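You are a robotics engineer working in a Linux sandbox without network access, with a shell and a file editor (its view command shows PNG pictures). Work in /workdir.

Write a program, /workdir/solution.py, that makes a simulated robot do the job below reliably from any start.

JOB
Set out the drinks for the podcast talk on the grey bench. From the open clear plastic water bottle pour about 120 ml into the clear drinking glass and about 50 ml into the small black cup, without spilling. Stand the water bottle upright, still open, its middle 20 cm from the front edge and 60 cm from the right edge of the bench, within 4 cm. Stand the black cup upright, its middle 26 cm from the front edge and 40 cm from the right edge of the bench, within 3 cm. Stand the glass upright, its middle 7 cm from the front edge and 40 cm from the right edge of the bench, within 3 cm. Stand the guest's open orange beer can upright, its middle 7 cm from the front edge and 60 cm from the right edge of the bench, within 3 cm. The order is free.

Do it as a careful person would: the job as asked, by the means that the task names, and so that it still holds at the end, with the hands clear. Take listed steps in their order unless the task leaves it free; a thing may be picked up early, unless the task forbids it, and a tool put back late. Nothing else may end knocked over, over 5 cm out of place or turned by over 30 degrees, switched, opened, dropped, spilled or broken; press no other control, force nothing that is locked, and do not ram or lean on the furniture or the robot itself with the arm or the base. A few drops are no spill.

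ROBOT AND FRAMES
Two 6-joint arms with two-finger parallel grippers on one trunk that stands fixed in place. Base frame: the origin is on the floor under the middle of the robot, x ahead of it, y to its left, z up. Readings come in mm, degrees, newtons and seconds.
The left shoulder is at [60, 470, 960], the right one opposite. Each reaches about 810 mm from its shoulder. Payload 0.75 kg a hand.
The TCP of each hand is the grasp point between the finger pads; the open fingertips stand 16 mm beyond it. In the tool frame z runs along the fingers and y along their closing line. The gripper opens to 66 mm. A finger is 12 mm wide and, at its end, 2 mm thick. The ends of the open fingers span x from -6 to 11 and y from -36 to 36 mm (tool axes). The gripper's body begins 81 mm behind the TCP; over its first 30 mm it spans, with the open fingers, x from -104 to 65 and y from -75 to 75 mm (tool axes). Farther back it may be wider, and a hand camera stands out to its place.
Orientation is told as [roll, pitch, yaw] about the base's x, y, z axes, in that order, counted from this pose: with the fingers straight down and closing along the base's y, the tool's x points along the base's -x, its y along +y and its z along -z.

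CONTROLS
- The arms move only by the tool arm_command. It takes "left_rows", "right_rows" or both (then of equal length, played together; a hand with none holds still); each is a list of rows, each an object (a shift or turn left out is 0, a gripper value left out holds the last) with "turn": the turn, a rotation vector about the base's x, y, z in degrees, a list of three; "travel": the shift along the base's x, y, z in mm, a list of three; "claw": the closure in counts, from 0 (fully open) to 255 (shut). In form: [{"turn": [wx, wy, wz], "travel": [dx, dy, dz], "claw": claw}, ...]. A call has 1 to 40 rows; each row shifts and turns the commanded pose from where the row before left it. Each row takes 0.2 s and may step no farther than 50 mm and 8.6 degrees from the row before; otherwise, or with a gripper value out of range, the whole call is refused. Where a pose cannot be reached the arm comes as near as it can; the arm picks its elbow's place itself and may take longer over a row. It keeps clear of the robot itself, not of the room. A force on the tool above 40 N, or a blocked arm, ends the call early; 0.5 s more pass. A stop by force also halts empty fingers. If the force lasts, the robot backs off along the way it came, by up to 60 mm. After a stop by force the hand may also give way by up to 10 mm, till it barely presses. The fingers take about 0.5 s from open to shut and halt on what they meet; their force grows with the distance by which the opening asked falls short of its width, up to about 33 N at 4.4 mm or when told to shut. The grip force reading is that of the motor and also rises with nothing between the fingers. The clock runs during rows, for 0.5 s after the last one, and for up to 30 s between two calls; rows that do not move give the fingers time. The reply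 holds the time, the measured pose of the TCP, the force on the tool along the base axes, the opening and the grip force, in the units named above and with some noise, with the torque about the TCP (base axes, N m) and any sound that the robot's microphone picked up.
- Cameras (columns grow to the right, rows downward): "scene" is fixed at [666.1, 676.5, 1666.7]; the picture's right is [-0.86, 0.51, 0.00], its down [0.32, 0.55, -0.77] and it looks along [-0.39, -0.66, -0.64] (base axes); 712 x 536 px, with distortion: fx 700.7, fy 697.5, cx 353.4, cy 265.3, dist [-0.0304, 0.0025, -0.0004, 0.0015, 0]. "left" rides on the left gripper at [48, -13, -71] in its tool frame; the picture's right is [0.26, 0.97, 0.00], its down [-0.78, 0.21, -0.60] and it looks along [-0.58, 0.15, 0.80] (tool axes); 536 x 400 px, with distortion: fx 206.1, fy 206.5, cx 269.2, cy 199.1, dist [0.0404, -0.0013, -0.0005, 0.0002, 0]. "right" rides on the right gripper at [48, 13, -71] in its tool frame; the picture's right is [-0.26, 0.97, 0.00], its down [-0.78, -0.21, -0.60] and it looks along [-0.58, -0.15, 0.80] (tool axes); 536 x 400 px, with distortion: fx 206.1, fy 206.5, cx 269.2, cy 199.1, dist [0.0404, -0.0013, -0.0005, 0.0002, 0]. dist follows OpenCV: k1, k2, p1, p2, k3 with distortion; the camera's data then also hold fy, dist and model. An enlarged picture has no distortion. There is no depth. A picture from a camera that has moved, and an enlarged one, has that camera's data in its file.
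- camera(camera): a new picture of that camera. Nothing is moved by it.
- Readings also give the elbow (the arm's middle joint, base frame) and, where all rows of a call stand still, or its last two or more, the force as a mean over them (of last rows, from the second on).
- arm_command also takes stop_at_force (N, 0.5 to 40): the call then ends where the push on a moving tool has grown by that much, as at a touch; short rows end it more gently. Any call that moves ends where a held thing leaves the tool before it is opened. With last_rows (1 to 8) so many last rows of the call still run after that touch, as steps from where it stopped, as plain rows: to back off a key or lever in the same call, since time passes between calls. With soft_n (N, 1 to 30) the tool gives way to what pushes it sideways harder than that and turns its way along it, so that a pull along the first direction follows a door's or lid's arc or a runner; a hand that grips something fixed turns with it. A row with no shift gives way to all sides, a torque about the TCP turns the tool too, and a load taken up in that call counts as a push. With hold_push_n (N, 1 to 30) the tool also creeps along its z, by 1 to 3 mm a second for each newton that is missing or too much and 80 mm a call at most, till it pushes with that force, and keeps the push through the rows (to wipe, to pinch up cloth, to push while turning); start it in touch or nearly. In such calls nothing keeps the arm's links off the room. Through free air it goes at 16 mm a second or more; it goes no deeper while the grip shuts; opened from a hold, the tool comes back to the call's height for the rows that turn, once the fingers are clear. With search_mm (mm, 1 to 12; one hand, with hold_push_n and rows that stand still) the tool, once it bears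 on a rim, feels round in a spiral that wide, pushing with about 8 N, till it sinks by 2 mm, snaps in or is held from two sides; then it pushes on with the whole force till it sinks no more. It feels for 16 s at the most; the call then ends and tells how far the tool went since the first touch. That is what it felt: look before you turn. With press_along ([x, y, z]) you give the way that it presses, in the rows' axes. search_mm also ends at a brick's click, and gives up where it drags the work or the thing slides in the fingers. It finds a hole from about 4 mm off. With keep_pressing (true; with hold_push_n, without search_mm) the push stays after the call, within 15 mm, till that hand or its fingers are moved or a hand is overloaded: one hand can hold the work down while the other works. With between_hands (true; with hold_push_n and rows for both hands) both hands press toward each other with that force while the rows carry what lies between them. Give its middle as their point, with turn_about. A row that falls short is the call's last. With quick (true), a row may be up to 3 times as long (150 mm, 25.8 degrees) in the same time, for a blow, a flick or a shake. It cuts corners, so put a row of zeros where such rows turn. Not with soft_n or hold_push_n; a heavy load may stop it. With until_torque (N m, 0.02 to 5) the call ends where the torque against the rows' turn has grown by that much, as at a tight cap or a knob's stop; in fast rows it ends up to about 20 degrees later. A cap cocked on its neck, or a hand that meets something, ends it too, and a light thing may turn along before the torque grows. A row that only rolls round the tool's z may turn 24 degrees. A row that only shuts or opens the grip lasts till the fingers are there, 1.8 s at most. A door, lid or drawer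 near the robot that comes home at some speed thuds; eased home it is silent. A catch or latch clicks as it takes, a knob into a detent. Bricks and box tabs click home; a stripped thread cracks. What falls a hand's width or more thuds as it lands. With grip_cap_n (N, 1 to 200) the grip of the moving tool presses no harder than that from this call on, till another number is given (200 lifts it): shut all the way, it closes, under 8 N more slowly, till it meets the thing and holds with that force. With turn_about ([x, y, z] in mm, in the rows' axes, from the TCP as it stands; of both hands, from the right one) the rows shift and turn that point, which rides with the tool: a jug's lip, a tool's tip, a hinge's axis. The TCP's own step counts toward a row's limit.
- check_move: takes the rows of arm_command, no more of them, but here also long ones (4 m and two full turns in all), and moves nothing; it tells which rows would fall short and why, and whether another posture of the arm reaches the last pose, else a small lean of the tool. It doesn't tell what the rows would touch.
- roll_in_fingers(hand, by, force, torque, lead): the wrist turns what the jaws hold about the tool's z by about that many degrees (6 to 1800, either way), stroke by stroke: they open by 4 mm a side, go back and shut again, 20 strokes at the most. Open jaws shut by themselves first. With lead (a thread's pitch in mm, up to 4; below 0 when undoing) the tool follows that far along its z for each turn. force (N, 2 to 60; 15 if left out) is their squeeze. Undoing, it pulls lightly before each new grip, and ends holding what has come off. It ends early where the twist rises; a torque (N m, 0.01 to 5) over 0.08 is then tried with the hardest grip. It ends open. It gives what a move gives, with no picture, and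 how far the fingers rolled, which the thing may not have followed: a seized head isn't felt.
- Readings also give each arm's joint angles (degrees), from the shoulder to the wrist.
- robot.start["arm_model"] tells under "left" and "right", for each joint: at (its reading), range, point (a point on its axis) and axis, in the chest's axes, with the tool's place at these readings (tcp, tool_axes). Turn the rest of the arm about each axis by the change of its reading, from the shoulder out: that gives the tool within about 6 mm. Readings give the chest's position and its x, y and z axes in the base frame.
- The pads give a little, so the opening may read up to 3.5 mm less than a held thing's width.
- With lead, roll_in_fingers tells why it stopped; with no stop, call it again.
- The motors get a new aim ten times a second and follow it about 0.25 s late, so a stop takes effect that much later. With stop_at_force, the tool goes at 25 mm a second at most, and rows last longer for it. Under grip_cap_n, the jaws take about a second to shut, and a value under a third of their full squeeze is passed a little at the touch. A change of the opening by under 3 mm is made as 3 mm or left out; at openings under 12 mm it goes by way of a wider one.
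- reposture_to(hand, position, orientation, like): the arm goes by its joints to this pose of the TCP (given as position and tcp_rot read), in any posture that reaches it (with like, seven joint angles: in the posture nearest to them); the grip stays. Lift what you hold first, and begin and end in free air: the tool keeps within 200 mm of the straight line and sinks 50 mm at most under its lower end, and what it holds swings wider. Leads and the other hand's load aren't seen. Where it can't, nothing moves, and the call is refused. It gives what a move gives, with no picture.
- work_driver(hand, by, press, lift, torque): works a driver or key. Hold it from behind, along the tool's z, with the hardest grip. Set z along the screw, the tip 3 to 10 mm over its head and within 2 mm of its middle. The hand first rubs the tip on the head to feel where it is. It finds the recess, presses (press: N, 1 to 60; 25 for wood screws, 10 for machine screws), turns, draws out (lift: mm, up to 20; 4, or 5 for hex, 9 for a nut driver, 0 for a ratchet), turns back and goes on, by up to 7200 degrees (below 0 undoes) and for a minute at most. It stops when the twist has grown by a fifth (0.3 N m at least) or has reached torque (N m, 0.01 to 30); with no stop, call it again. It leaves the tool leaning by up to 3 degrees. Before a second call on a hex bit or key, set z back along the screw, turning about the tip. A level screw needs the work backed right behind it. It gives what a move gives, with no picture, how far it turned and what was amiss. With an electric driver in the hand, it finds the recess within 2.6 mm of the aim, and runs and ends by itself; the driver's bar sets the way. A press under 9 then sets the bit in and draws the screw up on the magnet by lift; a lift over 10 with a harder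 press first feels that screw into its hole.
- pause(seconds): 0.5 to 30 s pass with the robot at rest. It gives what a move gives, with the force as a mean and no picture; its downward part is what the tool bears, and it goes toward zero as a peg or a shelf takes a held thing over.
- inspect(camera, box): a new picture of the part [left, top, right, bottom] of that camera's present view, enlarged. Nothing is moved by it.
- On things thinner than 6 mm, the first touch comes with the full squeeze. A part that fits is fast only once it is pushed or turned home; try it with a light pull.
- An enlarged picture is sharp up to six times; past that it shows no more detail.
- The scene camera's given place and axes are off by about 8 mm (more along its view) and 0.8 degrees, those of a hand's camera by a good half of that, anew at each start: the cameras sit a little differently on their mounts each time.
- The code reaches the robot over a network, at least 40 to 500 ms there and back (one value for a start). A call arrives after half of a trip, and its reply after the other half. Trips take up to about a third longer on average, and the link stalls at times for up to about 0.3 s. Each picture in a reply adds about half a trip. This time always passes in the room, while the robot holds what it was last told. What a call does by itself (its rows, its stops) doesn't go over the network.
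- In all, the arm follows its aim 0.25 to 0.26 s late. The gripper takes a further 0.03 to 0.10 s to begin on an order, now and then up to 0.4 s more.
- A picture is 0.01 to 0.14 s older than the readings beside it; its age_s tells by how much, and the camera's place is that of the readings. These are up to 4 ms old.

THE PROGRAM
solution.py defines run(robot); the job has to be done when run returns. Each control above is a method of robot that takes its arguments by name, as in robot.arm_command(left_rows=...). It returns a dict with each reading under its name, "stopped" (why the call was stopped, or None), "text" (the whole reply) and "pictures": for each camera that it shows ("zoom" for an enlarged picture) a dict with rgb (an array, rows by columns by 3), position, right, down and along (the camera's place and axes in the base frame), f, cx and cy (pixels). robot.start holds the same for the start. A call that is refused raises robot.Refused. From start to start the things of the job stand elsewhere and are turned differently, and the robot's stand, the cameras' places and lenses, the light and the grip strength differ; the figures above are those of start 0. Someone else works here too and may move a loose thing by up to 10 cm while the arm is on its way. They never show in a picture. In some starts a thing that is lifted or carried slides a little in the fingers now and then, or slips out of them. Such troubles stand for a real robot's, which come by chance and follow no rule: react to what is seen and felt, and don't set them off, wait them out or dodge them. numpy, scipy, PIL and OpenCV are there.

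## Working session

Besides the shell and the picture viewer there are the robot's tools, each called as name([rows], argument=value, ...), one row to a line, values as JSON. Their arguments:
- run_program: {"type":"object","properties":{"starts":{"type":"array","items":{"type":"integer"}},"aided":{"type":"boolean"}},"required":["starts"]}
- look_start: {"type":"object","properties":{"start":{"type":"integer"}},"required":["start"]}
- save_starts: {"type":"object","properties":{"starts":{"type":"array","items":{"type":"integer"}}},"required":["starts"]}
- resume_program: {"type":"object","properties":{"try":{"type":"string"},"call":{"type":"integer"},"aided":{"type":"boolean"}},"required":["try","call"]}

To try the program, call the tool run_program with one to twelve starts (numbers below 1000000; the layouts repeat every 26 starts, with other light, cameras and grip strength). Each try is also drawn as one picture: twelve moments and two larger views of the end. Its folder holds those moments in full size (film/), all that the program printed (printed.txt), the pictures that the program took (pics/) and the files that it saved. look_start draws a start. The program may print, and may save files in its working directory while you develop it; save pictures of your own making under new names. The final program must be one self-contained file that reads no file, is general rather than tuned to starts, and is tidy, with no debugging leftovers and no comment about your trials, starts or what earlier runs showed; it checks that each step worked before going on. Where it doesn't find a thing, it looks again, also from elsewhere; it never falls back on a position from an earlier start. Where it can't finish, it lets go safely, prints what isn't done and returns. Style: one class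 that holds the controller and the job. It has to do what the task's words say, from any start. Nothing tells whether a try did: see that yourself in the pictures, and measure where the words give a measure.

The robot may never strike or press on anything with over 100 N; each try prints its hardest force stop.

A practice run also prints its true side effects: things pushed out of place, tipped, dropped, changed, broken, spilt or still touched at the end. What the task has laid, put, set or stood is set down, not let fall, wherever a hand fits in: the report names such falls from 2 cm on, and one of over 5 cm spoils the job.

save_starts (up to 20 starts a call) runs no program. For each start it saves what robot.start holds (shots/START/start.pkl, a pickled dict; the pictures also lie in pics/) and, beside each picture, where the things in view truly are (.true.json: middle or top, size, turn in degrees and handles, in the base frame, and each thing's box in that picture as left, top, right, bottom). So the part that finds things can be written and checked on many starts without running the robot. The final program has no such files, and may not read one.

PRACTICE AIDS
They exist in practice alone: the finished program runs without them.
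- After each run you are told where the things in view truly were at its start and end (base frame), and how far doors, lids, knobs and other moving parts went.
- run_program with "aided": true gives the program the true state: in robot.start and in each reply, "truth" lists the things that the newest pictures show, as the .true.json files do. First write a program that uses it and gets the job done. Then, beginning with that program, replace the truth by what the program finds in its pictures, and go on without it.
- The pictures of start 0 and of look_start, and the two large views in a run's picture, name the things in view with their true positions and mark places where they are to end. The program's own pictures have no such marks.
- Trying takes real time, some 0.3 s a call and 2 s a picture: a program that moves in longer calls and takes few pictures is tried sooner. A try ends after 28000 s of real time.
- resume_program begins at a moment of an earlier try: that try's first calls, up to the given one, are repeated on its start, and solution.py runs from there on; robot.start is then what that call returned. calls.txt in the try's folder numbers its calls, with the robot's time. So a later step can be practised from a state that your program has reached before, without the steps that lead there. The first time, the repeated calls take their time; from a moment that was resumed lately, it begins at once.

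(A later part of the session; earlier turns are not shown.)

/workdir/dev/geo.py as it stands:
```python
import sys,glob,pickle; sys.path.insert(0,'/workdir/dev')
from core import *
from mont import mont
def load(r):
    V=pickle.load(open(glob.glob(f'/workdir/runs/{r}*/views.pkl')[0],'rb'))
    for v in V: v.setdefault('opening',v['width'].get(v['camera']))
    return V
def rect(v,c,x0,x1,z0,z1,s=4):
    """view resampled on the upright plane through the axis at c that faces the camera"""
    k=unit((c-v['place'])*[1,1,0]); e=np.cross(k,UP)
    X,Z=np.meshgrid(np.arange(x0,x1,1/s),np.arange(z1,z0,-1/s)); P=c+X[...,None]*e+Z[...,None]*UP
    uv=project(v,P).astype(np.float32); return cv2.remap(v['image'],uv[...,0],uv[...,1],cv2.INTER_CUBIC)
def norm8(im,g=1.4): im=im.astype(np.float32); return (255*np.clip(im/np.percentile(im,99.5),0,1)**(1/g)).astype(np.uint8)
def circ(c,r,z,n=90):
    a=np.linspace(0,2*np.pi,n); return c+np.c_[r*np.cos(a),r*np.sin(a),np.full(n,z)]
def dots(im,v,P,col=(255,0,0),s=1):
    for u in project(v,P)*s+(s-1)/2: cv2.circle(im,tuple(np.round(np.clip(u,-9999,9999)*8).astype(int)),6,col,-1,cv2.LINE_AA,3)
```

```bash
cd /workdir && cat src/50_plan.py src/60_carry.py
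```

```text
    # ---------------------------------------------------------------- planning

    @staticmethod
    def balls(hand, q, opening=66):
        """Balls that cover an arm's fingers, hand and forearm."""
        elbow, wrist, tcp, axes = links(hand, q)
        finger = FINGER_BALLS + [0, opening / 2, 0, 0]
        local = np.vstack([finger, finger * [1, -1, 1, 1], HAND_BALLS])
        return np.vstack([np.c_[tcp + local[:, :3] @ axes.T, local[:, 3]],
                          np.linspace(np.r_[wrist, 42], np.r_[elbow, 42], 6)[1:]])

    def clearance(self, balls, ignore=(), boxes=KEEP_OUT):
        """The smallest gap between the balls and the things, the bench and what stands behind."""
        centres, radii = balls[:, :3] - self.corner, balls[:, 3]
        outside = np.maximum(boxes[:, :1] - centres, centres - boxes[:, 1:])
        gaps = [*(np.linalg.norm(np.maximum(outside, 0), axis=2) + np.minimum(outside.max(2), 0))]
        for name, place in self.at.items():
            if name not in ignore:
                aside = np.hypot(*(balls[:, :2] - place[:2]).T) - THINGS[name]["radius"]
                above = centres[:, 2] - THINGS[name]["height"]
                gaps.append(np.hypot(np.maximum(aside, 0), np.maximum(above, 0)) + np.minimum(np.maximum(aside, above), 0))
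        return (np.array(gaps) - radii).min()

    @staticmethod
    def apart(balls, others):
        return (np.linalg.norm(balls[:, None, :3] - others[:, :3], axis=2) - balls[:, None, 3] - others[:, 3]).min()

    def travel(self, hand, q):
        """Takes an empty hand to a posture, by way of drawn-in ones where the direct way is tight."""
        start = self.joints(hand)
        other = "left" if hand == "right" else "right"
        others = self.balls(other, self.joints(other))
        leave, arrive = np.r_[start[0], REST[1:3], start[3:]], np.r_[q[0], REST[1:3], q[3:]]

        def room(way):
            swept = np.vstack([self.balls(hand, a + (b - a) * share) for a, b in zip([start] + way, way)
                               for share in np.linspace(0.08, 1, 12)])
            return min(self.clearance(swept), self.apart(swept, others), 45) - 4 * len(way)

        for posture in max(([q], [leave, q], [arrive, q], [leave, arrive, q]), key=room):
            self.reposture(hand, posture)

    @staticmethod
    def holding(hold, foot, azimuth, tip=np.zeros(3)):
        """Tool pose for a held thing with its foot at a place, tipped by a rotation vector."""
        frame = turn(tip) @ turn([0, 0, azimuth])
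        return foot + frame @ hold["offset"], frame @ hold["axes"]

    def carrying(self, hold, foot, azimuth, tip=np.zeros(3), ignore=()):
        """The posture for a held thing's pose, and the clearance of the arm and the thing there."""
        name, hand = hold["name"], hold["hand"]
        q = inverse(hand, *self.holding(hold, foot, azimuth, tip), hold["branch"])
        if joint_room(q) < 4:
            return None, -np.inf
        spine = np.linspace(0, THINGS[name]["height"] - 20, 7)[:, None] * turn(tip)[:, 2]
        body = np.c_[foot + spine, np.full(7, THINGS[name]["radius"])]
        return q, min(self.clearance(self.balls(hand, q, hold["widths"][1]), [name]),
                      self.clearance(body, [name, *ignore], KEEP_OUT[1:]))

    def swung(self, hold, start, azimuth, foot):
        """The azimuth with which waist and wrist alone bring a far thing from start to a nearer foot.

        None where the elbow is bent enough to draw the thing in, or where foot is no nearer.
        """
        hand = hold["hand"]
        q = self.carrying(hold, start + UP * LIFT, azimuth)[0]
        if q is None or q[2] >= hold["bend"]:
            return None
        wrist = links(hand, q)[1]
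        arm, reach, before, after = (np.hypot(*side[:2]) for side in (
            wrist - SHOULDER[hand], start - wrist, start - SHOULDER[hand], foot - SHOULDER[hand]))
        if after > before:
            return None
        swing = np.degrees(np.arccos(np.clip((after ** 2 + reach ** 2 - arm ** 2) / (2 * after * reach), -1, 1)))
        side = np.sign(bearing(start - wrist) - bearing(start - SHOULDER[hand]))
        return azimuth + bearing(foot - SHOULDER[hand]) + side * swing - bearing(start - wrist)

    def stations(self, hold, foot, azimuth):
        """Tool places on the way in to a thing, the last one being the grasp, and the tool's axes."""
        place, axes = self.holding(hold, foot, azimuth)
        return [place - axes[:, 2] * back + UP * up for back, up in hold["stations"]] + [place], axes

    def merit(self, hold, foot, azimuth):
        """The clearance of the open hand's way in to a thing, and its joints' room."""
        hand = hold["hand"]
        places, axes = self.stations(hold, foot, azimuth)
        way = [a + (b - a) * share for a, b in zip(places, places[1:]) for share in (0, 0.33, 0.67)] + places[-1:]
        postures = [inverse(hand, place, axes, hold["branch"]) for place in way]
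        room = min(min(joint_room(q), np.inf if q is None else q[2] - 24) for q in postures)
        if room < 3 or np.abs(np.diff(postures, axis=0)).max() > 45:
            return -np.inf, room
        swept = np.vstack([self.balls(hand, q, hold["opening"]) for q in postures])
        return min(self.clearance(swept, [hold["name"]]), self.carrying(hold, foot, azimuth)[1]), room

    def azimuths(self, hold, foot, least):
        """(score, azimuth) of the ways to stand the hand at a thing with at least that clearance, best first."""
        found = []
        for swing in range(-50, 51, 10):
            azimuth = bearing(foot - SHOULDER[hold["hand"]]) + hold["swing"] + swing
            clearance, room = self.merit(hold, foot, azimuth)
            if clearance >= least:
                found.append((min(clearance, 25) + 0.6 * min(room, 12) - 0.08 * abs(swing), azimuth))
        return sorted(found, reverse=True)

    def route(self, hold, start, start_azimuth, end, end_azimuth):
        """Postures that carry a thing low over the bench and round the others; None if there's no way."""
        shoulder, cell = SHOULDER[hold["hand"]], 16.0
        swings = start_azimuth - bearing(start - shoulder), end_azimuth - bearing(end - shoulder)
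        far = self.swung(hold, start, start_azimuth, end) is not None

        def posture(foot):
            weights = np.linalg.norm([foot - end, foot - start], axis=1) + 1e-6
            azimuth = self.swung(hold, start, start_azimuth, foot) if far else None
            if azimuth is None:
                azimuth = bearing(foot - shoulder) + (swings[0] if far else np.average(swings, weights=weights))
            return self.carrying(hold, foot + UP * LIFT, azimuth)

        least = min(10, posture(start)[1] - 1, posture(end)[1] - 1)
        if least < 0:
            return None
        lowest = np.minimum(self.corner + [45, 60, 0], start)
        queue, seen = [(0.0, 0.0, [(0, 0)])], {(0, 0): 0.0}
        while queue:
            _, cost, path = heapq.heappop(queue)
            if np.linalg.norm(start[:2] + cell * np.array(path[-1]) - end[:2]) < 1.5 * cell:
                feet = np.vstack([start + cell * np.c_[path, np.zeros(len(path))], end])
                feet[1:-1] = (feet[:-2] + 2 * feet[1:-1] + feet[2:]) / 4
                postures = [posture(foot)[0] for foot in feet]
                sound = all(q is not None for q in postures) and np.abs(np.diff(postures, axis=0)).max() < 35
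                return postures if sound else None
            for step in itertools.product((-1, 0, 1), repeat=2):
                near = (path[-1][0] + step[0], path[-1][1] + step[1])
                foot = start + cell * np.array([*near, 0])
                if near in seen or (foot < lowest).any():
                    continue
                q, seen[near] = posture(foot)
                if seen[near] >= least:
                    price = cost + cell * np.hypot(*step) * (1 + max(40 - seen[near], 0) / 8 + max(14 - joint_room(q), 0) / 3)
                    heapq.heappush(queue, (price + np.linalg.norm(foot - end), price, path + [near]))
        return None

    def plan(self, name, goal):
        """A hold, and azimuths at both ends, with which a thing can be taken to goal; None if none."""
        grip, options = GRIPS[name], []
        for (rank, dip), offset in itertools.product(enumerate(grip["dips"]), grip["offsets"]):
            hold = {**grip, "name": name, "offset": np.array(offset, float), "axes": pointing(0, dip)}
            ends = self.azimuths(hold, goal, 12)[:2]
            for score, first in self.azimuths(hold, self.at[name], 4)[:3] if ends else []:
                last = self.swung(hold, self.at[name], first, goal)
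                if last is None:
                    options += [(score + end[0] - 3 * rank, hold, first, end[1]) for end in ends]
                elif name == "bottle" and self.merit(hold, goal, last)[0] >= 12:
                    options.append((score - 3 * rank, hold, first, last))
        for _, hold, first, last in sorted(options, key=lambda option: -option[0])[:6]:
            if self.route(hold, self.at[name], first, goal, last) is not None:
                return hold, first, last
        return None

    def plan_with(self, name, goal, changes):
        """The plan that there would be with some things elsewhere, or gone where their place is None."""
        actual = self.at
        self.at = {key: place for key, place in {**actual, **changes}.items() if place is not None}
        plan = self.plan(name, goal)
        self.at = actual
        return plan

    def goal(self, name):
        return self.corner + [*GOALS[name][:2], 0]

    def next_move(self, names):
        """The thing to move next, and where to, so that one of names gets to its goal."""
        for name in names:
            if self.plan(name, self.goal(name)):
                return name, self.goal(name)
        spots = [self.corner + [x, y, 0] for x in range(60, 331, 45) for y in range(400, 781, 45)]
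        for other in sorted(THINGS, key=lambda other: other not in names):
            for name in names:
                if other == name or not self.plan_with(name, self.goal(name), {other: None}):
                    continue
                taken = [self.goal(name)] + [place for key, place in self.at.items() if key != other]
                free = [spot for spot in [self.goal(other)] + sorted(spots, key=lambda spot: np.linalg.norm(spot - self.at[other]))
                        if min(np.linalg.norm(spot - place) for place in taken) > 105]
                for spot in free:
                    if self.plan_with(name, self.goal(name), {other: spot}) and self.plan(other, spot):
                        return other, spot
        raise RuntimeError(f"there is no clear way to move the {' or the '.join(names)}")

    # ---------------------------------------------------------------- carrying

    def holds(self):
        """Whether the jaws still stand as they do on the held thing."""
        narrowest, widest = self.hold["widths"]
        return narrowest < self.opening(self.hold["hand"]) < widest

    def foot(self):
        """Where the held thing's foot is over the bench, and the hand's azimuth."""
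        place, axes = self.pose(self.hold["hand"])
        frame = axes @ self.hold["axes"].T
        return np.r_[(place - frame @ self.hold["offset"])[:2], BENCH], bearing(frame[:, 0])

    def fit_hold(self, cameras):
        """Sees how the held thing has slid and swayed in the fingers, and corrects the hold by that."""
        hold, name = self.hold, self.hold["name"]
        tcp, tool = self.pose(hold["hand"])
        frame = tool @ hold["axes"].T
        top = tcp + frame @ (UP * (THINGS[name]["height"] - 15) - hold["offset"])
        views = [self.photograph(camera) if camera == hold["hand"] else self.enlarge(camera, top, 60) for camera in cameras]

        def poses(changes):
            frames = frame @ Rotation.from_rotvec(np.c_[changes[:, 2:], np.zeros(len(changes))], degrees=True).as_matrix()
            return tcp - frames @ hold["offset"] + (frames @ (changes[:, [0, 0, 1]] * [1, 0, 1])[..., None])[..., 0], frames

        best = np.zeros(4)
        for reach, slack in (((6, 30, 0, 0), 1.2), ((0, 0, 10, 10), 1.2), ((3, 3, 0, 0), 0.4), ((0, 0, 2, 2), 0.4)):
            spans = [np.linspace(-half, half, 31 if half else 1) for half in reach]
            changes = best + np.stack(np.meshgrid(*spans), -1).reshape(-1, 4)
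            places, frames = poses(changes)
            score = sum(self.likeness(view, name, places, slack, frames)[0] for view in views)
            best = changes[(score - 0.002 * np.abs(changes).sum(1)).argmax()]
        (foot,), (frame,) = poses(best[None])
        self.hold = {**hold, "offset": (tcp - foot) @ frame, "axes": frame.T @ tool}

    def pick(self, hold, azimuth):
        """Looks, grips a thing and lifts it a little. False, with the hand clear again, if that failed."""
        name, hand, expected = hold["name"], hold["hand"], dict(self.at)
        places, axes = self.stations(hold, self.at[name], azimuth)
        self.look_out("left" if hand == "right" else "right")
        self.travel(hand, inverse(hand, places[0], axes, hold["branch"]))
        unseen = self.refresh()
        if name in unseen or any(np.linalg.norm(self.at[key] - expected[key]) > 15 for key in expected):
            return False

        self.move(hand, places[1], axes, step=25, within=4)
        height = THINGS[name]["height"]
        view = self.enlarge(hand, self.at[name] + UP * 0.62 * height, 0.3 * height + 48)
        place, score = self.search([view], name, self.at[name], 24, slack=0.4)
        if score < 0.7 * THINGS[name]["sure"] or np.linalg.norm(place - self.at[name]) > 15:
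            self.move(hand, places[0], axes)
            return False

        self.at[name] = place
        places, axes = self.stations(hold, place, azimuth)
        arrived = (self.move(hand, places[2], axes, step=15, within=1.0, width=hold["opening"])
                   and self.move(hand, places[3], axes, step=5))
        self.hold = {**hold, "offset": np.r_[hold["offset"][:2], self.pose(hand)[0][2] - BENCH]}
        del self.at[name]
        if arrived:
            self.grip(hand, 0)
        if arrived and self.holds():
            self.load[hand] = hold["load"]
            if self.move(hand, *self.holding(self.hold, place + UP * LIFT, azimuth), step=5) and self.holds():
                return True
        self.put_down()
        return False

    def transport(self, end, azimuth):
        """Carries the held thing low to over a place. False if there's no way or it didn't get there."""
        hand = self.hold["hand"]
        postures = self.route(self.hold, *self.foot(), end, azimuth)
        return (postures is not None and self.follow(hand, postures) and self.holds()
                and self.move(hand, *self.holding(self.hold, end + UP * LIFT, azimuth), step=8, within=3) and self.holds())

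    def put_down(self):
        """Sets down what is held where it is, opens, and draws the hand back the way it came in."""
        hold, hand = self.hold, self.hold["hand"]
        foot, azimuth = self.foot()
        if self.holds():
            self.move(hand, *self.holding(hold, foot + UP * 12, azimuth), step=4)
            self.touching = True
            self.move(hand, *self.holding(hold, foot - UP * 3, azimuth), step=3)
            self.touching = False
        self.load[hand] = 0.0
        self.grip(hand, hold["opening"])
        self.hold, self.at[hold["name"]] = None, foot
        here, axes = self.pose(hand)
        far, near, over = (here - axes[:, 2] * back + UP * up for back, up in hold["stations"])
        self.move(hand, over, axes, step=6)
        self.move(hand, near, axes, step=15)
        self.move(hand, far, axes, step=25, width=66)

    def carry(self, name, goal):
        """One attempt at taking a thing to a place; the things are looked for afterwards."""
        hold, first, last = self.plan(name, goal)
        if self.pick(hold, first):
            self.transport(goal, last)
            self.put_down()
        self.look_round()

    def misplaced(self, names):
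        return [name for name in names if np.linalg.norm(self.at[name] - self.goal(name)) > 0.55 * GOALS[name][2]]

    def arrange(self, names):
        """Stands things on their goals, moving aside what is in the way."""
        for _ in range(10):
            if not self.misplaced(names):
                return
            self.carry(*self.next_move(self.misplaced(names)))
        raise RuntimeError(f"the {' and the '.join(self.misplaced(names))} can't be placed")
```

```bash
cd /workdir && cat src/70_pour.py dev/e18.py dev/x.sh dev/dbg.py
```

```text
    # ----------------------------------------------------------------- pouring

    def tipped(self, name, stance, tilt):
        """The bottle's foot, azimuth and tip for a tilt on the way from beside a vessel to over it."""
        azimuth, toward = stance[0], heading(sum(stance))
        tip = np.cross(UP, toward) * tilt
        cosine, sine = max(np.cos(np.radians(tilt)), 0), np.sin(np.radians(tilt))
        height = max(74, THINGS[name]["height"] + 16 + 45 * cosine, LIFT + 212.5 * cosine + 16 * sine)
        lip = self.at[name] + UP * height - toward * np.interp(tilt, [0, 40], [114, 4])
        return lip - turn(tip) @ (UP * 212.5 + toward * 10.8), azimuth, tip

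    def stances(self, hold, name):
        """The (azimuth, turn from it to the vessel) from which the bottle can pour into a vessel, best first."""
        found = []
        for swing, side in itertools.product(range(-30, 36, 5), (80, 75, 70)):
            stance = bearing(self.at[name] - SHOULDER["right"]) + swing, side
            postures, clearances = zip(*(self.carrying(hold, *self.tipped(name, stance, tilt), ignore=[name])
                                         for tilt in range(0, 106, 7)))
            if min(clearances) >= 12 and np.abs(np.diff(postures, axis=0)).max() < 25:
                room = min(joint_room(q) for q in postures)
                found.append((min(*clearances, 20) + 0.5 * min(room, 20) - 0.1 * abs(swing), stance))
        return [stance for _, stance in sorted(found, reverse=True)]

    def vantage(self, name, stance):
        """A posture from which the left camera sees the water in a vessel, clear of the pouring arm."""
        busy = np.vstack([self.balls("right", self.carrying(self.hold, *self.tipped(name, stance, tilt))[0])
                          for tilt in range(0, 106, 21)])
        target, options = self.at[name] + UP * 0.8 * THINGS[name]["height"], []
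        for (rank, elevation), distance, aside, roll, branch in itertools.product(
                enumerate(WATER[name]["elevations"]), range(260, 521, 40), (0, -15, 15), (0, -60, 60, -120, 120), (1, -1)):
            ray = heading(bearing(SHOULDER["left"] - target) + aside) + UP * np.tan(np.radians(elevation))
            eye = target + unit(ray) * distance
            q = inverse("left", *self.looking("left", eye, target, roll, 27), branch)
            if joint_room(q) > 10 and q[2] > 35:
                balls = self.balls("left", q)
                room = min(self.clearance(balls), self.apart(balls, busy) - 30)
                if room > 25 and self.clearance(np.linspace(np.r_[target, 40], np.r_[eye, 10], 12), [name], KEEP_OUT[1:]) > 0:
                    options.append((min(room, 50) - 10 * rank - distance / 10 - np.abs(q[3:] - REST[3:]).sum() / 20, q))
        if not options:
            raise RuntimeError(f"there is no place from which to watch the {name}")
        return max(options, key=lambda option: option[0])[1]

    def water_edge(self, view, name, place):
        """Heights in a vessel, and how strongly the far edge of a water surface shows at each."""
        bore = BORES[name]
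        heights = np.arange(bore[0][0], bore[0][1], 0.25)
        outward = np.array([heading(bearing(place - view["place"]) + angle) for angle in range(-50, 51)])
        wall = place + np.interp(heights, *bore)[:, None, None] * outward + heights[:, None, None] * UP
        tint = np.log(view["image"].astype(np.float32) + 4) @ np.float32(WATER[name]["tint"])
        unrolled = cv2.blur(self.sample(tint, project(view, wall)), (9, 1))
        steps = cv2.filter2D(unrolled, -1, np.r_[np.ones(6), 0, -np.ones(6)][:, None] / 6, borderType=cv2.BORDER_REPLICATE)
        if name == "cup":
            at_rim = wall - place + (view["place"] - wall) * (
                (BENCH + bore[0][1] - wall[..., 2:]) / (view["place"][2] - wall[..., 2:]))
            steps[(np.hypot(at_rim[..., 0], at_rim[..., 1]) > bore[1][1] - 3.5) & (at_rim @ outward[50] < 0)] = np.nan
        steps[(np.isfinite(steps).sum(1) < 30) | (heights > bore[0][1] - 3)] = 0
        return heights, np.nanpercentile(steps, 35, axis=1)

    def watch(self, name):
        """The left camera's view of a vessel, and where the vessel stands in that view; None if it is gone."""
        height = THINGS[name]["height"]
        view = self.enlarge("left", self.at[name] + UP * height / 2, 0.35 * height + 40)
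        place, score = self.search([view], name, self.at[name], 28, slack=0.4)
        there = score > 0.7 * THINGS[name]["sure"] and np.linalg.norm(place - self.at[name]) < 22
        return view, place if there else None

    def tilt(self, stance):
        """How far the held bottle is tipped towards the vessel."""
        axis = self.pose("right")[1] @ self.hold["axes"][2]
        return np.degrees(np.arctan2(axis @ heading(sum(stance)), axis[2]))

    def tip_to(self, name, stance, tilt, step):
        """Tips the bottle, so many degrees a row. False if it was stopped or lost."""
        now = self.tilt(stance)
        tilts = np.linspace(now, tilt, int(abs(tilt - now) / step) + 3)[1:]
        postures = [self.carrying(self.hold, *self.tipped(name, stance, angle))[0] for angle in tilts]
        if any(q is None for q in postures):
            raise RuntimeError("the wrist can't tip the bottle far enough")
        return self.follow("right", postures) and self.holds()

    def dose(self, name, stance):
        """Tips the bottle bit by bit until the level in a vessel says that it has its drink."""
        view, place = self.watch(name)
        if place is None:
            return
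        along = unit((place - view["place"]) * [1, 1, 0])
        self.at[name] = place + along * (along @ (self.at[name] - place))
        before = self.water_edge(view, name, place)[1].clip(0, None)
        tilt, tilts = self.dry_tilt, np.arange(30.0, 104.0)
        retention = np.array([retained(angle) for angle in tilts])
        if not self.tip_to(name, stance, max(40, tilt - 12), 3):
            return
        while self.poured[name] < DRINKS[name] - 4:
            self.fit_hold(["right", "left"])
            if not self.tip_to(name, stance, tilt, 1.5 if tilt - self.tilt(stance) > 6 else 0.3):
                return
            self.state = self.robot.pause(seconds=2.0)
            view, place = self.watch(name)
            if place is None:
                return
            heights, steps = self.water_edge(view, name, place)
            if (steps - before).max() > WATER[name]["step"]:
                self.poured[name] = max(self.poured[name], content(name, heights[(steps - before).argmax()]))
            tilt = self.tilt(stance)
            self.dry_tilt = max(self.dry_tilt, tilt - 3)
            if tilt > 101 and self.poured[name] < DRINKS[name] - 4:
                raise RuntimeError("the bottle is empty")
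            sip = np.clip(0.75 * (DRINKS[name] - self.poured[name]), 5, 25)
            tilt = min(tilt + 6, np.interp(sip - retained(tilt), -retention, tilts))

    def pour(self, name):
        """Takes the held bottle to a vessel, pours, and rights it again. False if that was cut short."""
        for stance in self.stances(self.hold, name)[:5]:
            beside = self.tipped(name, stance, 0)[0] - UP * LIFT
            if self.route(self.hold, *self.foot(), beside, stance[0]) is not None:
                break
        else:
            raise RuntimeError(f"there is no room to pour into the {name}")
        if not self.transport(beside, stance[0]):
            return False
        self.travel("left", self.vantage(name, stance))
        try:
            self.dose(name, stance)
        finally:
            if self.holds():
                self.tip_to(name, stance, 0, 3)
        self.look_out("left")
        return self.poured[name] >= DRINKS[name] - 4 and self.holds()

    def unserved(self):
        return [name for name in DRINKS if self.poured[name] < DRINKS[name] - 4]

    def serve(self):
        """One attempt at fetching the bottle, pouring what is still wanted and standing it on its place."""
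        goal = self.goal("bottle")
        plan = self.plan("bottle", goal)
        if plan is None or self.swung(plan[0], self.at["bottle"], plan[1], goal) is not None:
            self.carry(*self.next_move(["bottle"]))
            return
        hold, first, last = plan
        if self.pick(hold, first):
            all(self.pour(name) for name in self.unserved())
            if self.holds():
                self.transport(goal, last)
                self.fit_hold(["right"])
            self.put_down()
        self.look_round()
def body(d):
    d.tag='survey'; d.survey(); d.tag='look'; d.look_round()
    d.arrange(['cup','glass'])
    for _ in range(4):
        if d.unserved(): d.serve()
    d.arrange(['bottle']); d.arrange(list(THINGS))
    print({n:(d.at[n]-d.goal(n))[:2].round() for n in d.at},d.poured)
#!/bin/sh
# experiment build: src parts (without the tail) + dbg + dev/$1.py
cd /workdir; cat $(ls src/*.py | grep -v 99_) dev/dbg.py > dev/core.py; cat dev/core.py dev/$1.py > solution.py; python3 -m py_compile solution.py

import pickle
np.set_printoptions(suppress=True,linewidth=200,precision=1)
_LOG=[]
def lp(*a): _LOG.append(' '.join(str(np.round(x,2) if isinstance(x,(float,np.floating)) else x) for x in a))
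NAMES={'bottle':'water bottle','glass':'glass','cup':'mixing cup','can':'open beer can'}
CAL={10:dict(right=[5.6,1.8,-2,-.5,0,.2,-.4,-.1,.5,1.7,-1.4,1.5],left=[-3.3,.8,-5.2,.3,.3,0,1.1,-.2,0,-2.9,-.7,.5]),
     4:dict(right=[-.9,-.6,2.5,.1,-.1,-.2,.6,-.1,-.2,-1.8,-1.6,-1.5],left=[-1.9,-2.3,7,.4,-.2,.2,0,-.3,.3,-.2,.7,2.8])}
class Spy:
    def __init__(s,r): s.r=r; s.truth={}; s.n=0; s.Refused=r.Refused; s.start=r.start; s.take(r.start)
    def take(s,x):
        for t in x.get('truth') or []: s.truth[t['name']]=t
        if 'time_s' in x: s.t=x['time_s']
        return x
    def __getattr__(s,k):
        def f(**a):
            s.n+=1; x=s.take(getattr(s.r,k)(**a))
            if x.get('stopped'): lp('STOPPED',s.n,x['stopped'])
            for l in x['text'].split('\n'):
                if any(w in l for w in('sound','reach','short','slip','left the','heard')): lp('TEXT',s.n,l[:200])
            return x
        return f
class Dbg(DrinksJob):
    def __init__(s,robot):
        super().__init__(Spy(robot)); s.views=[]; s.tag=''
    def restore(s,run):
        c=pickle.load(open(f'/workdir/runs/{run}/cal.pkl','rb')); s.joint_error,s.mount_error=c['je'],c['me']; s.corner=c.get('corner'); s.at=c.get('at',{})
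        s.robot.start=dict(s.robot.start,pictures={c:s.robot.camera(camera=c)['pictures'][c] for c in('left','right','scene')})
        for h in SHOULDER: s.command[h]=s.read_joints(h)
    def cal(s,k):
        for h in SHOULDER: s.mount_error[h]=np.array(CAL[k][h][:6],float); s.joint_error[h]=np.array(CAL[k][h][6:],float)
    def photograph(s,camera,box=None):
        v=super().photograph(camera,box); v['tag']=s.tag; v['box']=box; v['call']=s.robot.n; v['truth']=dict(s.robot.truth); v['t']=s.robot.t
        v['tool']={h:s.pose(h) for h in SHOULDER}; v['width']={h:s.opening(h) for h in SHOULDER}; s.views.append(v); return v
    def move(s,hand,place,axes,*a,**k):
        n=s.robot.n; r=super().move(hand,place,axes,*a,**k); p,R=s.pose(hand)
        lp(f'#{s.robot.n} t{s.robot.t} move',hand[0],s.robot.n-n,place,'miss',p-place,turn_vector(R@axes.T),'q',s.joints(hand).round(0),'w',s.opening(hand),'F%d'%np.linalg.norm(s.state[hand+'_wrist_force'])); return r
    def grip(s,hand,width):
        r=super().grip(hand,width); lp(f'#{s.robot.n} grip',hand[0],width,'->',s.opening(hand),s.state[hand+'_grip_force'],s.pose(hand)[0]); return r
    def search(s,views,name,middle,reach,*a,**k):
        p,sc=super().search(views,name,middle,reach,*a,**k); t=s.robot.truth.get(NAMES[name])
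        lp(f'   search {name} v{len(s.views)-1} n{len(views)} r{np.max(reach)}',p[:2],'%.2f'%sc,'err',(p[:2]-t['centre'][:2]) if t else None); return p,sc
    def find_bench(s,views):
        c=super().find_bench(views); t=s.robot.truth.get('face towel'); lp('bench',c,np.array(t['centre'][:2])-[231,174] if t else None); return c
    def calibrate(s,views):
        k=super().calibrate(views); lp('calib',k,s.joint_error,s.mount_error); return k
    def pick(s,hold,az):
        s.tag='pick '+hold['name']; lp('PICK',hold['name'],hold['offset'],'dip',np.degrees(np.arcsin(-hold['axes'][2,2])),'az',az); r=super().pick(hold,az); lp('PICKED',r); s.tr(hold['name']); s.tag='after '+hold['name']; return r
    def transport(s,end,az):
        r=super().transport(end,az); lp('TRANSPORTED',r,end); s.tr(s.hold['name']); return r
    def put_down(s):
        n=s.hold['name']; super().put_down(); lp('PUT',n,s.at[n]); s.tr(n)
    def reposture(s,hand,q):
        super().reposture(hand,q); lp(f'#{s.robot.n} t{s.robot.t} repost',hand[0],q.round(0),'miss',s.joints(hand)-q)
    def fit_hold(s,c):
        t=s.tag; s.tag='fit'; super().fit_hold(c); s.tag=t; h=s.hold; p,R=s.pose(h['hand']); F=R@h['axes'].T; T=s.robot.truth.get(NAMES[h['name']]); H=THINGS[h['name']]['height']
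        lp('   fit',c,'v',len(s.views)-1,'off',h['offset'],'lean',turn_vector(h['axes']@pointing(0,10).T),'mid err',(p+F@(UP*H/2-h['offset'])-T['centre']) if T else None,'tilt %.1f'%np.degrees(np.arccos(F[2,2])),T and T['tilt'])
    def tip_to(s,name,st,t,step):
        r=super().tip_to(name,st,t,step); p,R=s.pose('right'); F=R@s.hold['axes'].T; lip=p+F@(UP*212.5-s.hold['offset']); lip=lip+turn(s.tipped(name,st,t)[2])@heading(sum(st))*10.8-s.at[name]
        lp(f'#{s.robot.n} t{s.robot.t} tip',name,'%.1f -> %.1f'%(t,s.tilt(st)),r,'lip',np.array([lip@heading(sum(st)),lip@heading(sum(st)+90),lip[2]]),'poured %.0f'%s.poured[name],'R %.0f'%retained(s.tilt(st)),'w',s.opening('right')); return r
    def water_edge(s,v,n,p):
        h,S=super().water_edge(v,n,p); k=S.argmax(); v['vessel']=(n,p); lp('   water v',len(s.views)-1,'h %.2f step %.3f second %.3f ml %.0f'%(h[k],S[k],S[np.abs(h-h[k])>3].max(),content(n,h[k]))); return h,S
    def watch(s,n): s.tag='watch '+n; return super().watch(n)
    def vantage(s,n,st):
        q=super().vantage(n,st); lp('POUR',n,'stance',np.array(st),'swing %.0f'%(st[0]-bearing(s.at[n]-SHOULDER['right'])),'vantage',q); return q
    def txy(s,n): return np.r_[s.robot.truth[NAMES[n]]['centre'][:2],BENCH]
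    def tr(s,n):
        t=s.robot.truth.get(NAMES[n])
        if t: lp('   truth',n,t['centre'],'tilt',t['tilt'],'yaw',t['yaw'],t['foot_top_z'])
    def save(s):
        pickle.dump([{k:x for k,x in v.items() if isinstance(k,str) and k!='colours'} for v in s.views],open('views.pkl','wb')); open('log.txt','w').write('\n'.join(_LOG)+'\n')
        pickle.dump(dict(je=s.joint_error,me=s.mount_error,corner=s.corner,at=s.at,hold=s.hold,poured=s.poured),open('cal.pkl','wb'))
def run(robot):
    d=Dbg(robot)
    try: body(d)
    except Exception:
        import traceback; lp(traceback.format_exc()); print(traceback.format_exc()[-600:])
    finally: d.save()
```

```bash
cd /workdir && grep -n -E "POUR|tip |water v|fit " runs/028_start32/log.txt | cut -c1-210; cat dev/sv.py; cat dev/lv.py
```

```text
114:POUR glass stance [61.1 75. ] swing 20 vantage [-68.8  15.3  84.7 -13.4  19.4  14.2]
117:   water v 39 h 22.75 step 0.007 second 0.004 ml 34
118:#110 t155.5 tip glass 40.0 -> 39.8 True lip [ -5.1  -0.4 208.1] poured 0 R 480 w 57.0
119:   fit ['right', 'left'] v 41 off [ 2.8 -0.  84.9] lean [-0.9  0.8 -0. ] mid err [-2.8  3.6  3.6] tilt 38.7 39
120:#113 t157.7 tip glass 40.0 -> 40.0 True lip [ -3.4   0.6 206.5] poured 0 R 480 w 57.0
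122:   water v 42 h 43.00 step 0.007 second 0.006 ml 104
123:   fit ['right', 'left'] v 44 off [ 2.6 -0.  84.9] lean [-1.5  0.7 -0. ] mid err [-3.2  3.6  3.3] tilt 39.5 41
124:#118 t162.5 tip glass 46.0 -> 46.0 True lip [ -3.8  -0.3 193.2] poured 0 R 479 w 57.0
126:   water v 45 h 21.75 step 0.006 second 0.005 ml 31
127:   fit ['right', 'left'] v 47 off [ 3.  -0.  85.5] lean [-0.7  0.  -0. ] mid err [-3.6  3.2  2.6] tilt 46.9 47
128:#123 t169.7 tip glass 52.0 -> 51.8 True lip [ -4.4  -0.1 175.3] poured 0 R 478 w 57.0
130:   water v 48 h 51.50 step 0.006 second 0.004 ml 135
131:   fit ['right', 'left'] v 50 off [ 3.4 -0.  85.7] lean [-0.8 -0.1 -0. ] mid err [-3.5  3.1  2.9] tilt 51.7 52
132:#128 t174.5 tip glass 57.8 -> 57.9 True lip [ -4.4  -0.1 158.9] poured 0 R 476 w 57.0
134:   water v 51 h 68.50 step 0.007 second 0.004 ml 199
135:   fit ['right', 'left'] v 53 off [ 3.4  0.  85.9] lean [-0.8 -0.3 -0. ] mid err [-3.2  3.9  2.4] tilt 57.9 58
136:#133 t182.5 tip glass 63.8 -> 63.9 True lip [ -2.6  -0.2 140. ] poured 0 R 468 w 57.0
138:   water v 54 h 22.00 step 0.008 second 0.006 ml 32
139:   fit ['right', 'left'] v 56 off [ 3.2  0.  85.3] lean [-1.5  0.4 -0. ] mid err [-3.8  3.3  2.5] tilt 63.0 64
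140:#138 t187.4 tip glass 69.8 -> 69.7 True lip [ -4.7   0.3 124.2] poured 0 R 449 w 57.0
142:   water v 57 h 56.25 step 0.008 second 0.006 ml 153
143:   fit ['right', 'left'] v 59 off [ 2.8  0.  85.3] lean [-1.1  0.8  0. ] mid err [-3.5  4.1  1.7] tilt 70.2 71
144:#143 t194.0 tip glass 74.0 -> 74.5 True lip [ -4.   -1.5 122.8] poured 0 R 419 w 57.0
146:   water v 60 h 68.50 step 0.007 second 0.006 ml 199
147:   fit ['right', 'left'] v 62 off [ 3.6  0.  85.7] lean [-1.7  0.1 -0. ] mid err [-4.   3.2  1.9] tilt 74.2 75
148:#148 t199.8 tip glass 77.1 -> 76.9 True lip [ -3.4   0.4 117.1] poured 0 R 395 w 57.0
150:   water v 63 h 69.00 step 0.007 second 0.004 ml 201
151:   fit ['right', 'left'] v 65 off [ 3.6  0.  86.3] lean [-2.1  0.4 -0. ] mid err [-3.7  2.6  1.6] tilt 76.6 78
152:#153 t205.4 tip glass 78.8 -> 78.8 True lip [ -4.5  -0.3 117.9] poured 0 R 366 w 57.0
154:   water v 66 h 69.25 step 0.006 second 0.006 ml 202
155:   fit ['right', 'left'] v 68 off [ 3.6  0.  87.3] lean [-1.3  0.4 -0. ] mid err [-2.9  2.1  1.2] tilt 79.7 81
156:#158 t209.7 tip glass 80.3 -> 80.5 True lip [ -4.2   0.4 116.1] poured 0 R 335 w 57.0
158:   water v 69 h 69.25 step 0.009 second 0.004 ml 202
159:   fit ['right', 'left'] v 71 off [ 3.6  0.  87.3] lean [-1.6  0.4 -0. ] mid err [-3.   2.4  1.2] tilt 80.2 81
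160:#163 t214.6 tip glass 81.7 -> 81.6 True lip [ -3.3  -0.3 114.8] poured 0 R 312 w 57.0
162:   water v 72 h 19.25 step 0.013 second 0.008 ml 22
163:   fit ['right', 'left'] v 74 off [ 3.6  0.  86.9] lean [-1.3  0.4 -0. ] mid err [-2.7  2.8  1.2] tilt 81.9 83
164:#168 t219.4 tip glass 82.8 -> 82.9 True lip [ -3.5  -0.1 115.6] poured 0 R 284 w 57.0
166:   water v 75 h 24.75 step 0.022 second 0.010 ml 41
167:   fit ['right', 'left'] v 77 off [ 3.4  0.  86.1] lean [-1.2  0.8  0. ] mid err [-3.6  3.6  1.3] tilt 83.1 84
168:#173 t224.1 tip glass 84.2 -> 84.4 True lip [ -4.2  -0.9 111.9] poured 40 R 251 w 57.0
170:   water v 78 h 31.25 step 0.040 second 0.013 ml 63
171:   fit ['right', 'left'] v 80 off [ 3.6  0.  87.1] lean [-2.1  0.7 -0. ] mid err [-3.2  2.6  1.4] tilt 83.7 85
172:#178 t229.4 tip glass 85.7 -> 85.8 True lip [ -4.3   1.  113.2] poured 63 R 220 w 57.0
174:   water v 81 h 44.25 step 0.040 second 0.004 ml 109
175:   fit ['right', 'left'] v 83 off [ 4.   0.  86.9] lean [-1.9  0.5 -0. ] mid err [-3.6  2.6  2.1] tilt 86.1 88
176:#183 t233.7 tip glass 86.2 -> 86.5 True lip [ -4.1   0.5 113.5] poured 109 R 203 w 57.0
178:   water v 84 h 52.00 step 0.013 second 0.012 ml 137
179:   fit ['right', 'left'] v 86 off [ 3.8  0.  87.5] lean [-1.9  0.5 -0. ] mid err [-2.5  2.   1.3] tilt 86.5 88
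180:#188 t238.1 tip glass 86.9 -> 86.9 True lip [ -4.2   0.  110.3] poured 109 R 195 w 57.0
182:   water v 87 h 54.50 step 0.054 second 0.010 ml 146
183:#191 t247.4 tip glass 0.0 -> -0.8 True lip [-117.1    0.3  246.3] poured 146 R 0 w 57.0
188:POUR cup stance [40.9 75. ] swing 15 vantage [ -53.8   39.4   47.1  -16.6   40.7 -104.3]
191:   water v 88 h 3.75 step 1.116 second 0.000 ml 2
192:#197 t261.6 tip cup 71.9 -> 72.4 True lip [ -3.   -0.2 111.6] poured 0 R 434 w 57.0
193:   fit ['right', 'left'] v 90 off [ 4.2  0.  86.3] lean [-0.7  0.1 -0. ] mid err [-3.4  3.4  2. ] tilt 73.7 74
194:#200 t264.4 tip cup 83.9 -> 84.1 True lip [-3.7 -0.3 71.5] poured 0 R 259 w 57.0
196:   water v 91 h 3.50 step 0.996 second 0.000 ml 1
197:   fit ['right', 'left'] v 93 off [ 4.8  0.  87.3] lean [-0.5  0.3 -0. ] mid err [-3.   2.7  1.4] tilt 84.3 84
198:#205 t269.2 tip cup 85.3 -> 85.4 True lip [-3.7  0.9 72.6] poured 1 R 229 w 57.0
200:   water v 94 h 3.50 step 0.983 second 0.015 ml 1
201:   fit ['right', 'left'] v 96 off [ 4.   0.  85.9] lean [-0.5  0.3 -0. ] mid err [-3.5  3.   1. ] tilt 85.5 86
202:#210 t274.0 tip cup 86.6 -> 86.9 True lip [-4.2  0.3 73.7] poured 1 R 196 w 57.0
204:   water v 97 h 3.50 step 0.852 second 0.002 ml 1
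205:   fit ['right', 'left'] v 99 off [ 4.2  0.  87.7] lean [-0.5  0.3 -0. ] mid err [-2.6  1.5  1.5] tilt 86.9 87
206:#215 t278.8 tip cup 88.0 -> 87.7 True lip [-3.8  0.2 73.6] poured 1 R 178 w 57.0
208:   water v 100 h 3.75 step 0.884 second 0.016 ml 2
209:   fit ['right', 'left'] v 102 off [ 3.6  0.  85.7] lean [-0.4  0.4 -0. ] mid err [-2.9  3.8  1.3] tilt 87.8 88
210:#220 t283.6 tip cup 88.8 -> 89.3 True lip [-5.9 -2.1 75.6] poured 1 R 141 w 57.0
212:   water v 103 h 9.25 step 0.669 second 0.288 ml 14
213:   fit ['right', 'left'] v 105 off [ 3.6  0.  85.7] lean [-0.4  0.4 -0. ] mid err [-4.   4.3  0.5] tilt 89.4 90
214:#225 t288.5 tip cup 90.5 -> 90.5 True lip [-4.   0.8 73.7] poured 14 R 118 w 57.0
216:   water v 106 h 16.50 step 1.050 second 0.152 ml 32
217:   fit ['right', 'left'] v 108 off [ 3.8  0.  87.5] lean [-0.5  0.5 -0. ] mid err [-3.1  2.4  0.9] tilt 90.3 91
218:#230 t293.0 tip cup 91.1 -> 91.4 True lip [-3.8 -0.7 74.5] poured 32 R 99 w 57.0
220:   water v 109 h 24.75 step 0.297 second 0.026 ml 52
221:#233 t302.8 tip cup 0.0 -> 0.3 True lip [-112.9   -1.2  242.4] poured 52 R 484 w 57.0
226:   fit ['right'] v 110 off [ 3.4  0.  85.3] lean [-0.5  0.1 -0. ] mid err [-2.7  3.2  3.3] tilt 0.9 1
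import sys,pickle,cv2,numpy as np,glob,argparse
sys.path.insert(0,'/workdir/dev'); from mont import mont
a=argparse.ArgumentParser(); a.add_argument('run'); a.add_argument('sel',nargs='?',default=':'); a.add_argument('-c',type=int,default=4); a.add_argument('-H',type=int,default=300); a.add_argument('-g',type=float,default=1.5); a.add_argument('-k',default='')
a=a.parse_args(); V=list(enumerate(pickle.load(open(glob.glob(f'/workdir/runs/{a.run}*/views.pkl')[0],'rb'))))
V=[(i,v) for i,v in V if a.k in v['camera']+('Z' if v['box'] is not None else 'F')+':'+v['tag']]
S=[]
for s in a.sel.split(','): S+=eval(f'V[{s}]') if ':' in s else [V[int(s)]]
ims=[]
for i,v in S:
    im=v['image'][...,::-1]; im=cv2.resize(im,(int(im.shape[1]*a.H/im.shape[0]),a.H),interpolation=cv2.INTER_AREA if a.H<im.shape[0] else cv2.INTER_CUBIC)
    im=(255*(im/255.)**(1/a.g)).astype(np.uint8); cv2.putText(im,f"{i} {v['camera'][0]} {v['tag']}",(4,14),0,.45,(0,255,255),1); ims.append(im)
mont(ims,'/workdir/dev/m.png',a.c); print(len(V),'views')
import sys; sys.path.insert(0,'/workdir/dev')
from geo import *
class R0: start={}
J=DrinksJob(R0()); J.corner=np.array([290,-600,915.])
V=load('018'); J.joint_error,J.mount_error=[pickle.load(open('/workdir/runs/018_start10/cal.pkl','rb'))[k] for k in('je','me')]
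BORE={'glass':[(12.5,32.3),(92,36)],'cup':[(3,27),(50,29.4)]}
TINT={'glass':[-1,0,1],'cup':[.4,.3,.3]}
def steps(v,name,p):
    (h0,r0),(h1,r1)=BORE[name]; h=np.arange(h0-2,h1,.25); r=np.interp(h,[h0,h1],[r0,r1])
    ring=np.array([heading(bearing(p-v['place'])+a) for a in range(-50,51)])
    P=p+r[:,None,None]*ring+h[:,None,None]*UP
    T=J.sample(np.log(v['image'].astype(np.float32)+4)@np.float32(TINT[name]),project(v,P))
    T=cv2.blur(T,(9,1)); S=cv2.filter2D(T,-1,np.r_[np.ones(6),0,-np.ones(6)][:,None]/6,borderType=cv2.BORDER_REPLICATE)
    if name=='cup':
        top=P+(v['place']-P)*((BENCH+h1-P[...,2])/(v['place'][2]-P[...,2]))[...,None]
        S[(np.linalg.norm((top-p)[...,:2],axis=-1)>r1-3.5)&(((top-p)@ring[50])<0)]=np.nan
    S[np.isfinite(S).sum(1)<30]=0
    return h,np.nanpercentile(S,35,axis=1)
for v in V:
    if ' el' in v['tag'] or ('flow' in v['tag'] and v['camera']=='left' and v['box'] is not None):
        n=v['tag'].split()[0]; p0=np.array({'glass':[366,-200,915.],'cup':[548,-209,915.]}[n]); p,s=J.search([v],n,p0,24,slack=.4)
        h,S=steps(v,n,p); S[h>h[-1]-3]=0; k=S.argmax(); el=np.degrees(np.arcsin(unit(v['place']-p-UP*30)[2])); (h0,r0),(h1,r1)=BORE[n]; r=np.interp(h[k],[h0,h1],[r0,r1])
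        print('%-18s el%2.0f  h %.2f  step %.3f second %.3f  ml %.0f'%(v['tag'],el,h[k],S[k],S[np.abs(h-h[k])>3].max(),np.pi*(h[k]-h0)*(r*r+r*r0+r0*r0)/3000))
```

```bash
cd /workdir && python3 dev/sv.py 028_start32 0,10:17 -k 'watch glass' -c 4 -H 330 -g 1.0
```

```text
17 views
```

View /workdir/dev/m.png

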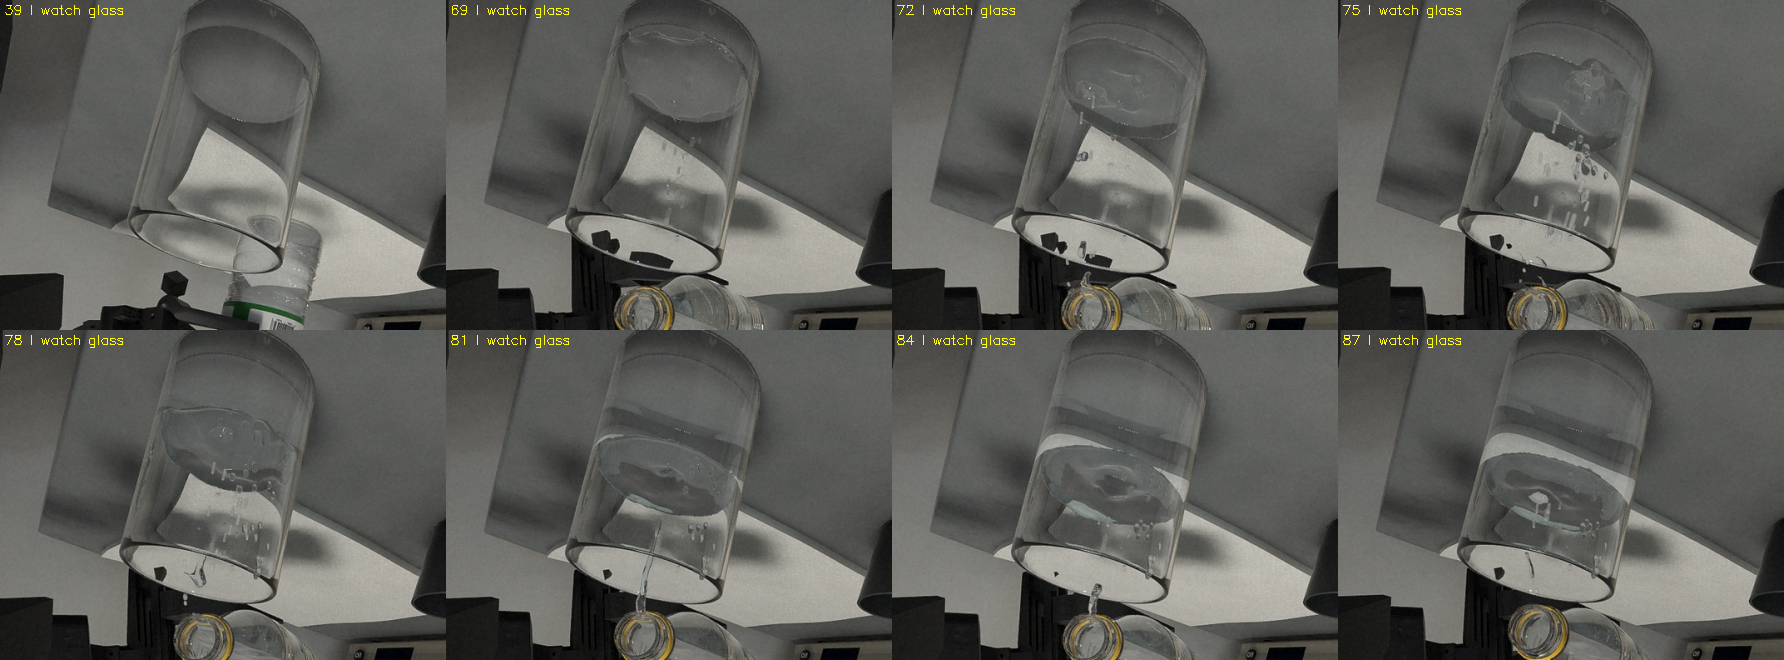

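```bash
cd /workdir && python3 dev/sv.py 028_start32 : -k 'watch cup' -c 4 -H 330 -g 2.0; ls runs/028_start32 runs/018_start10; grep -rl -i "spil" runs/*/*.txt | head
```

```text
11 views
runs/018_start10:
cal.pkl
calls.txt
film
film.png
log.txt
pics
printed.txt
solution.py
views.pkl

runs/028_start32:
cal.pkl
calls.txt
film
film.png
log.txt
pics
printed.txt
solution.py
views.pkl
```

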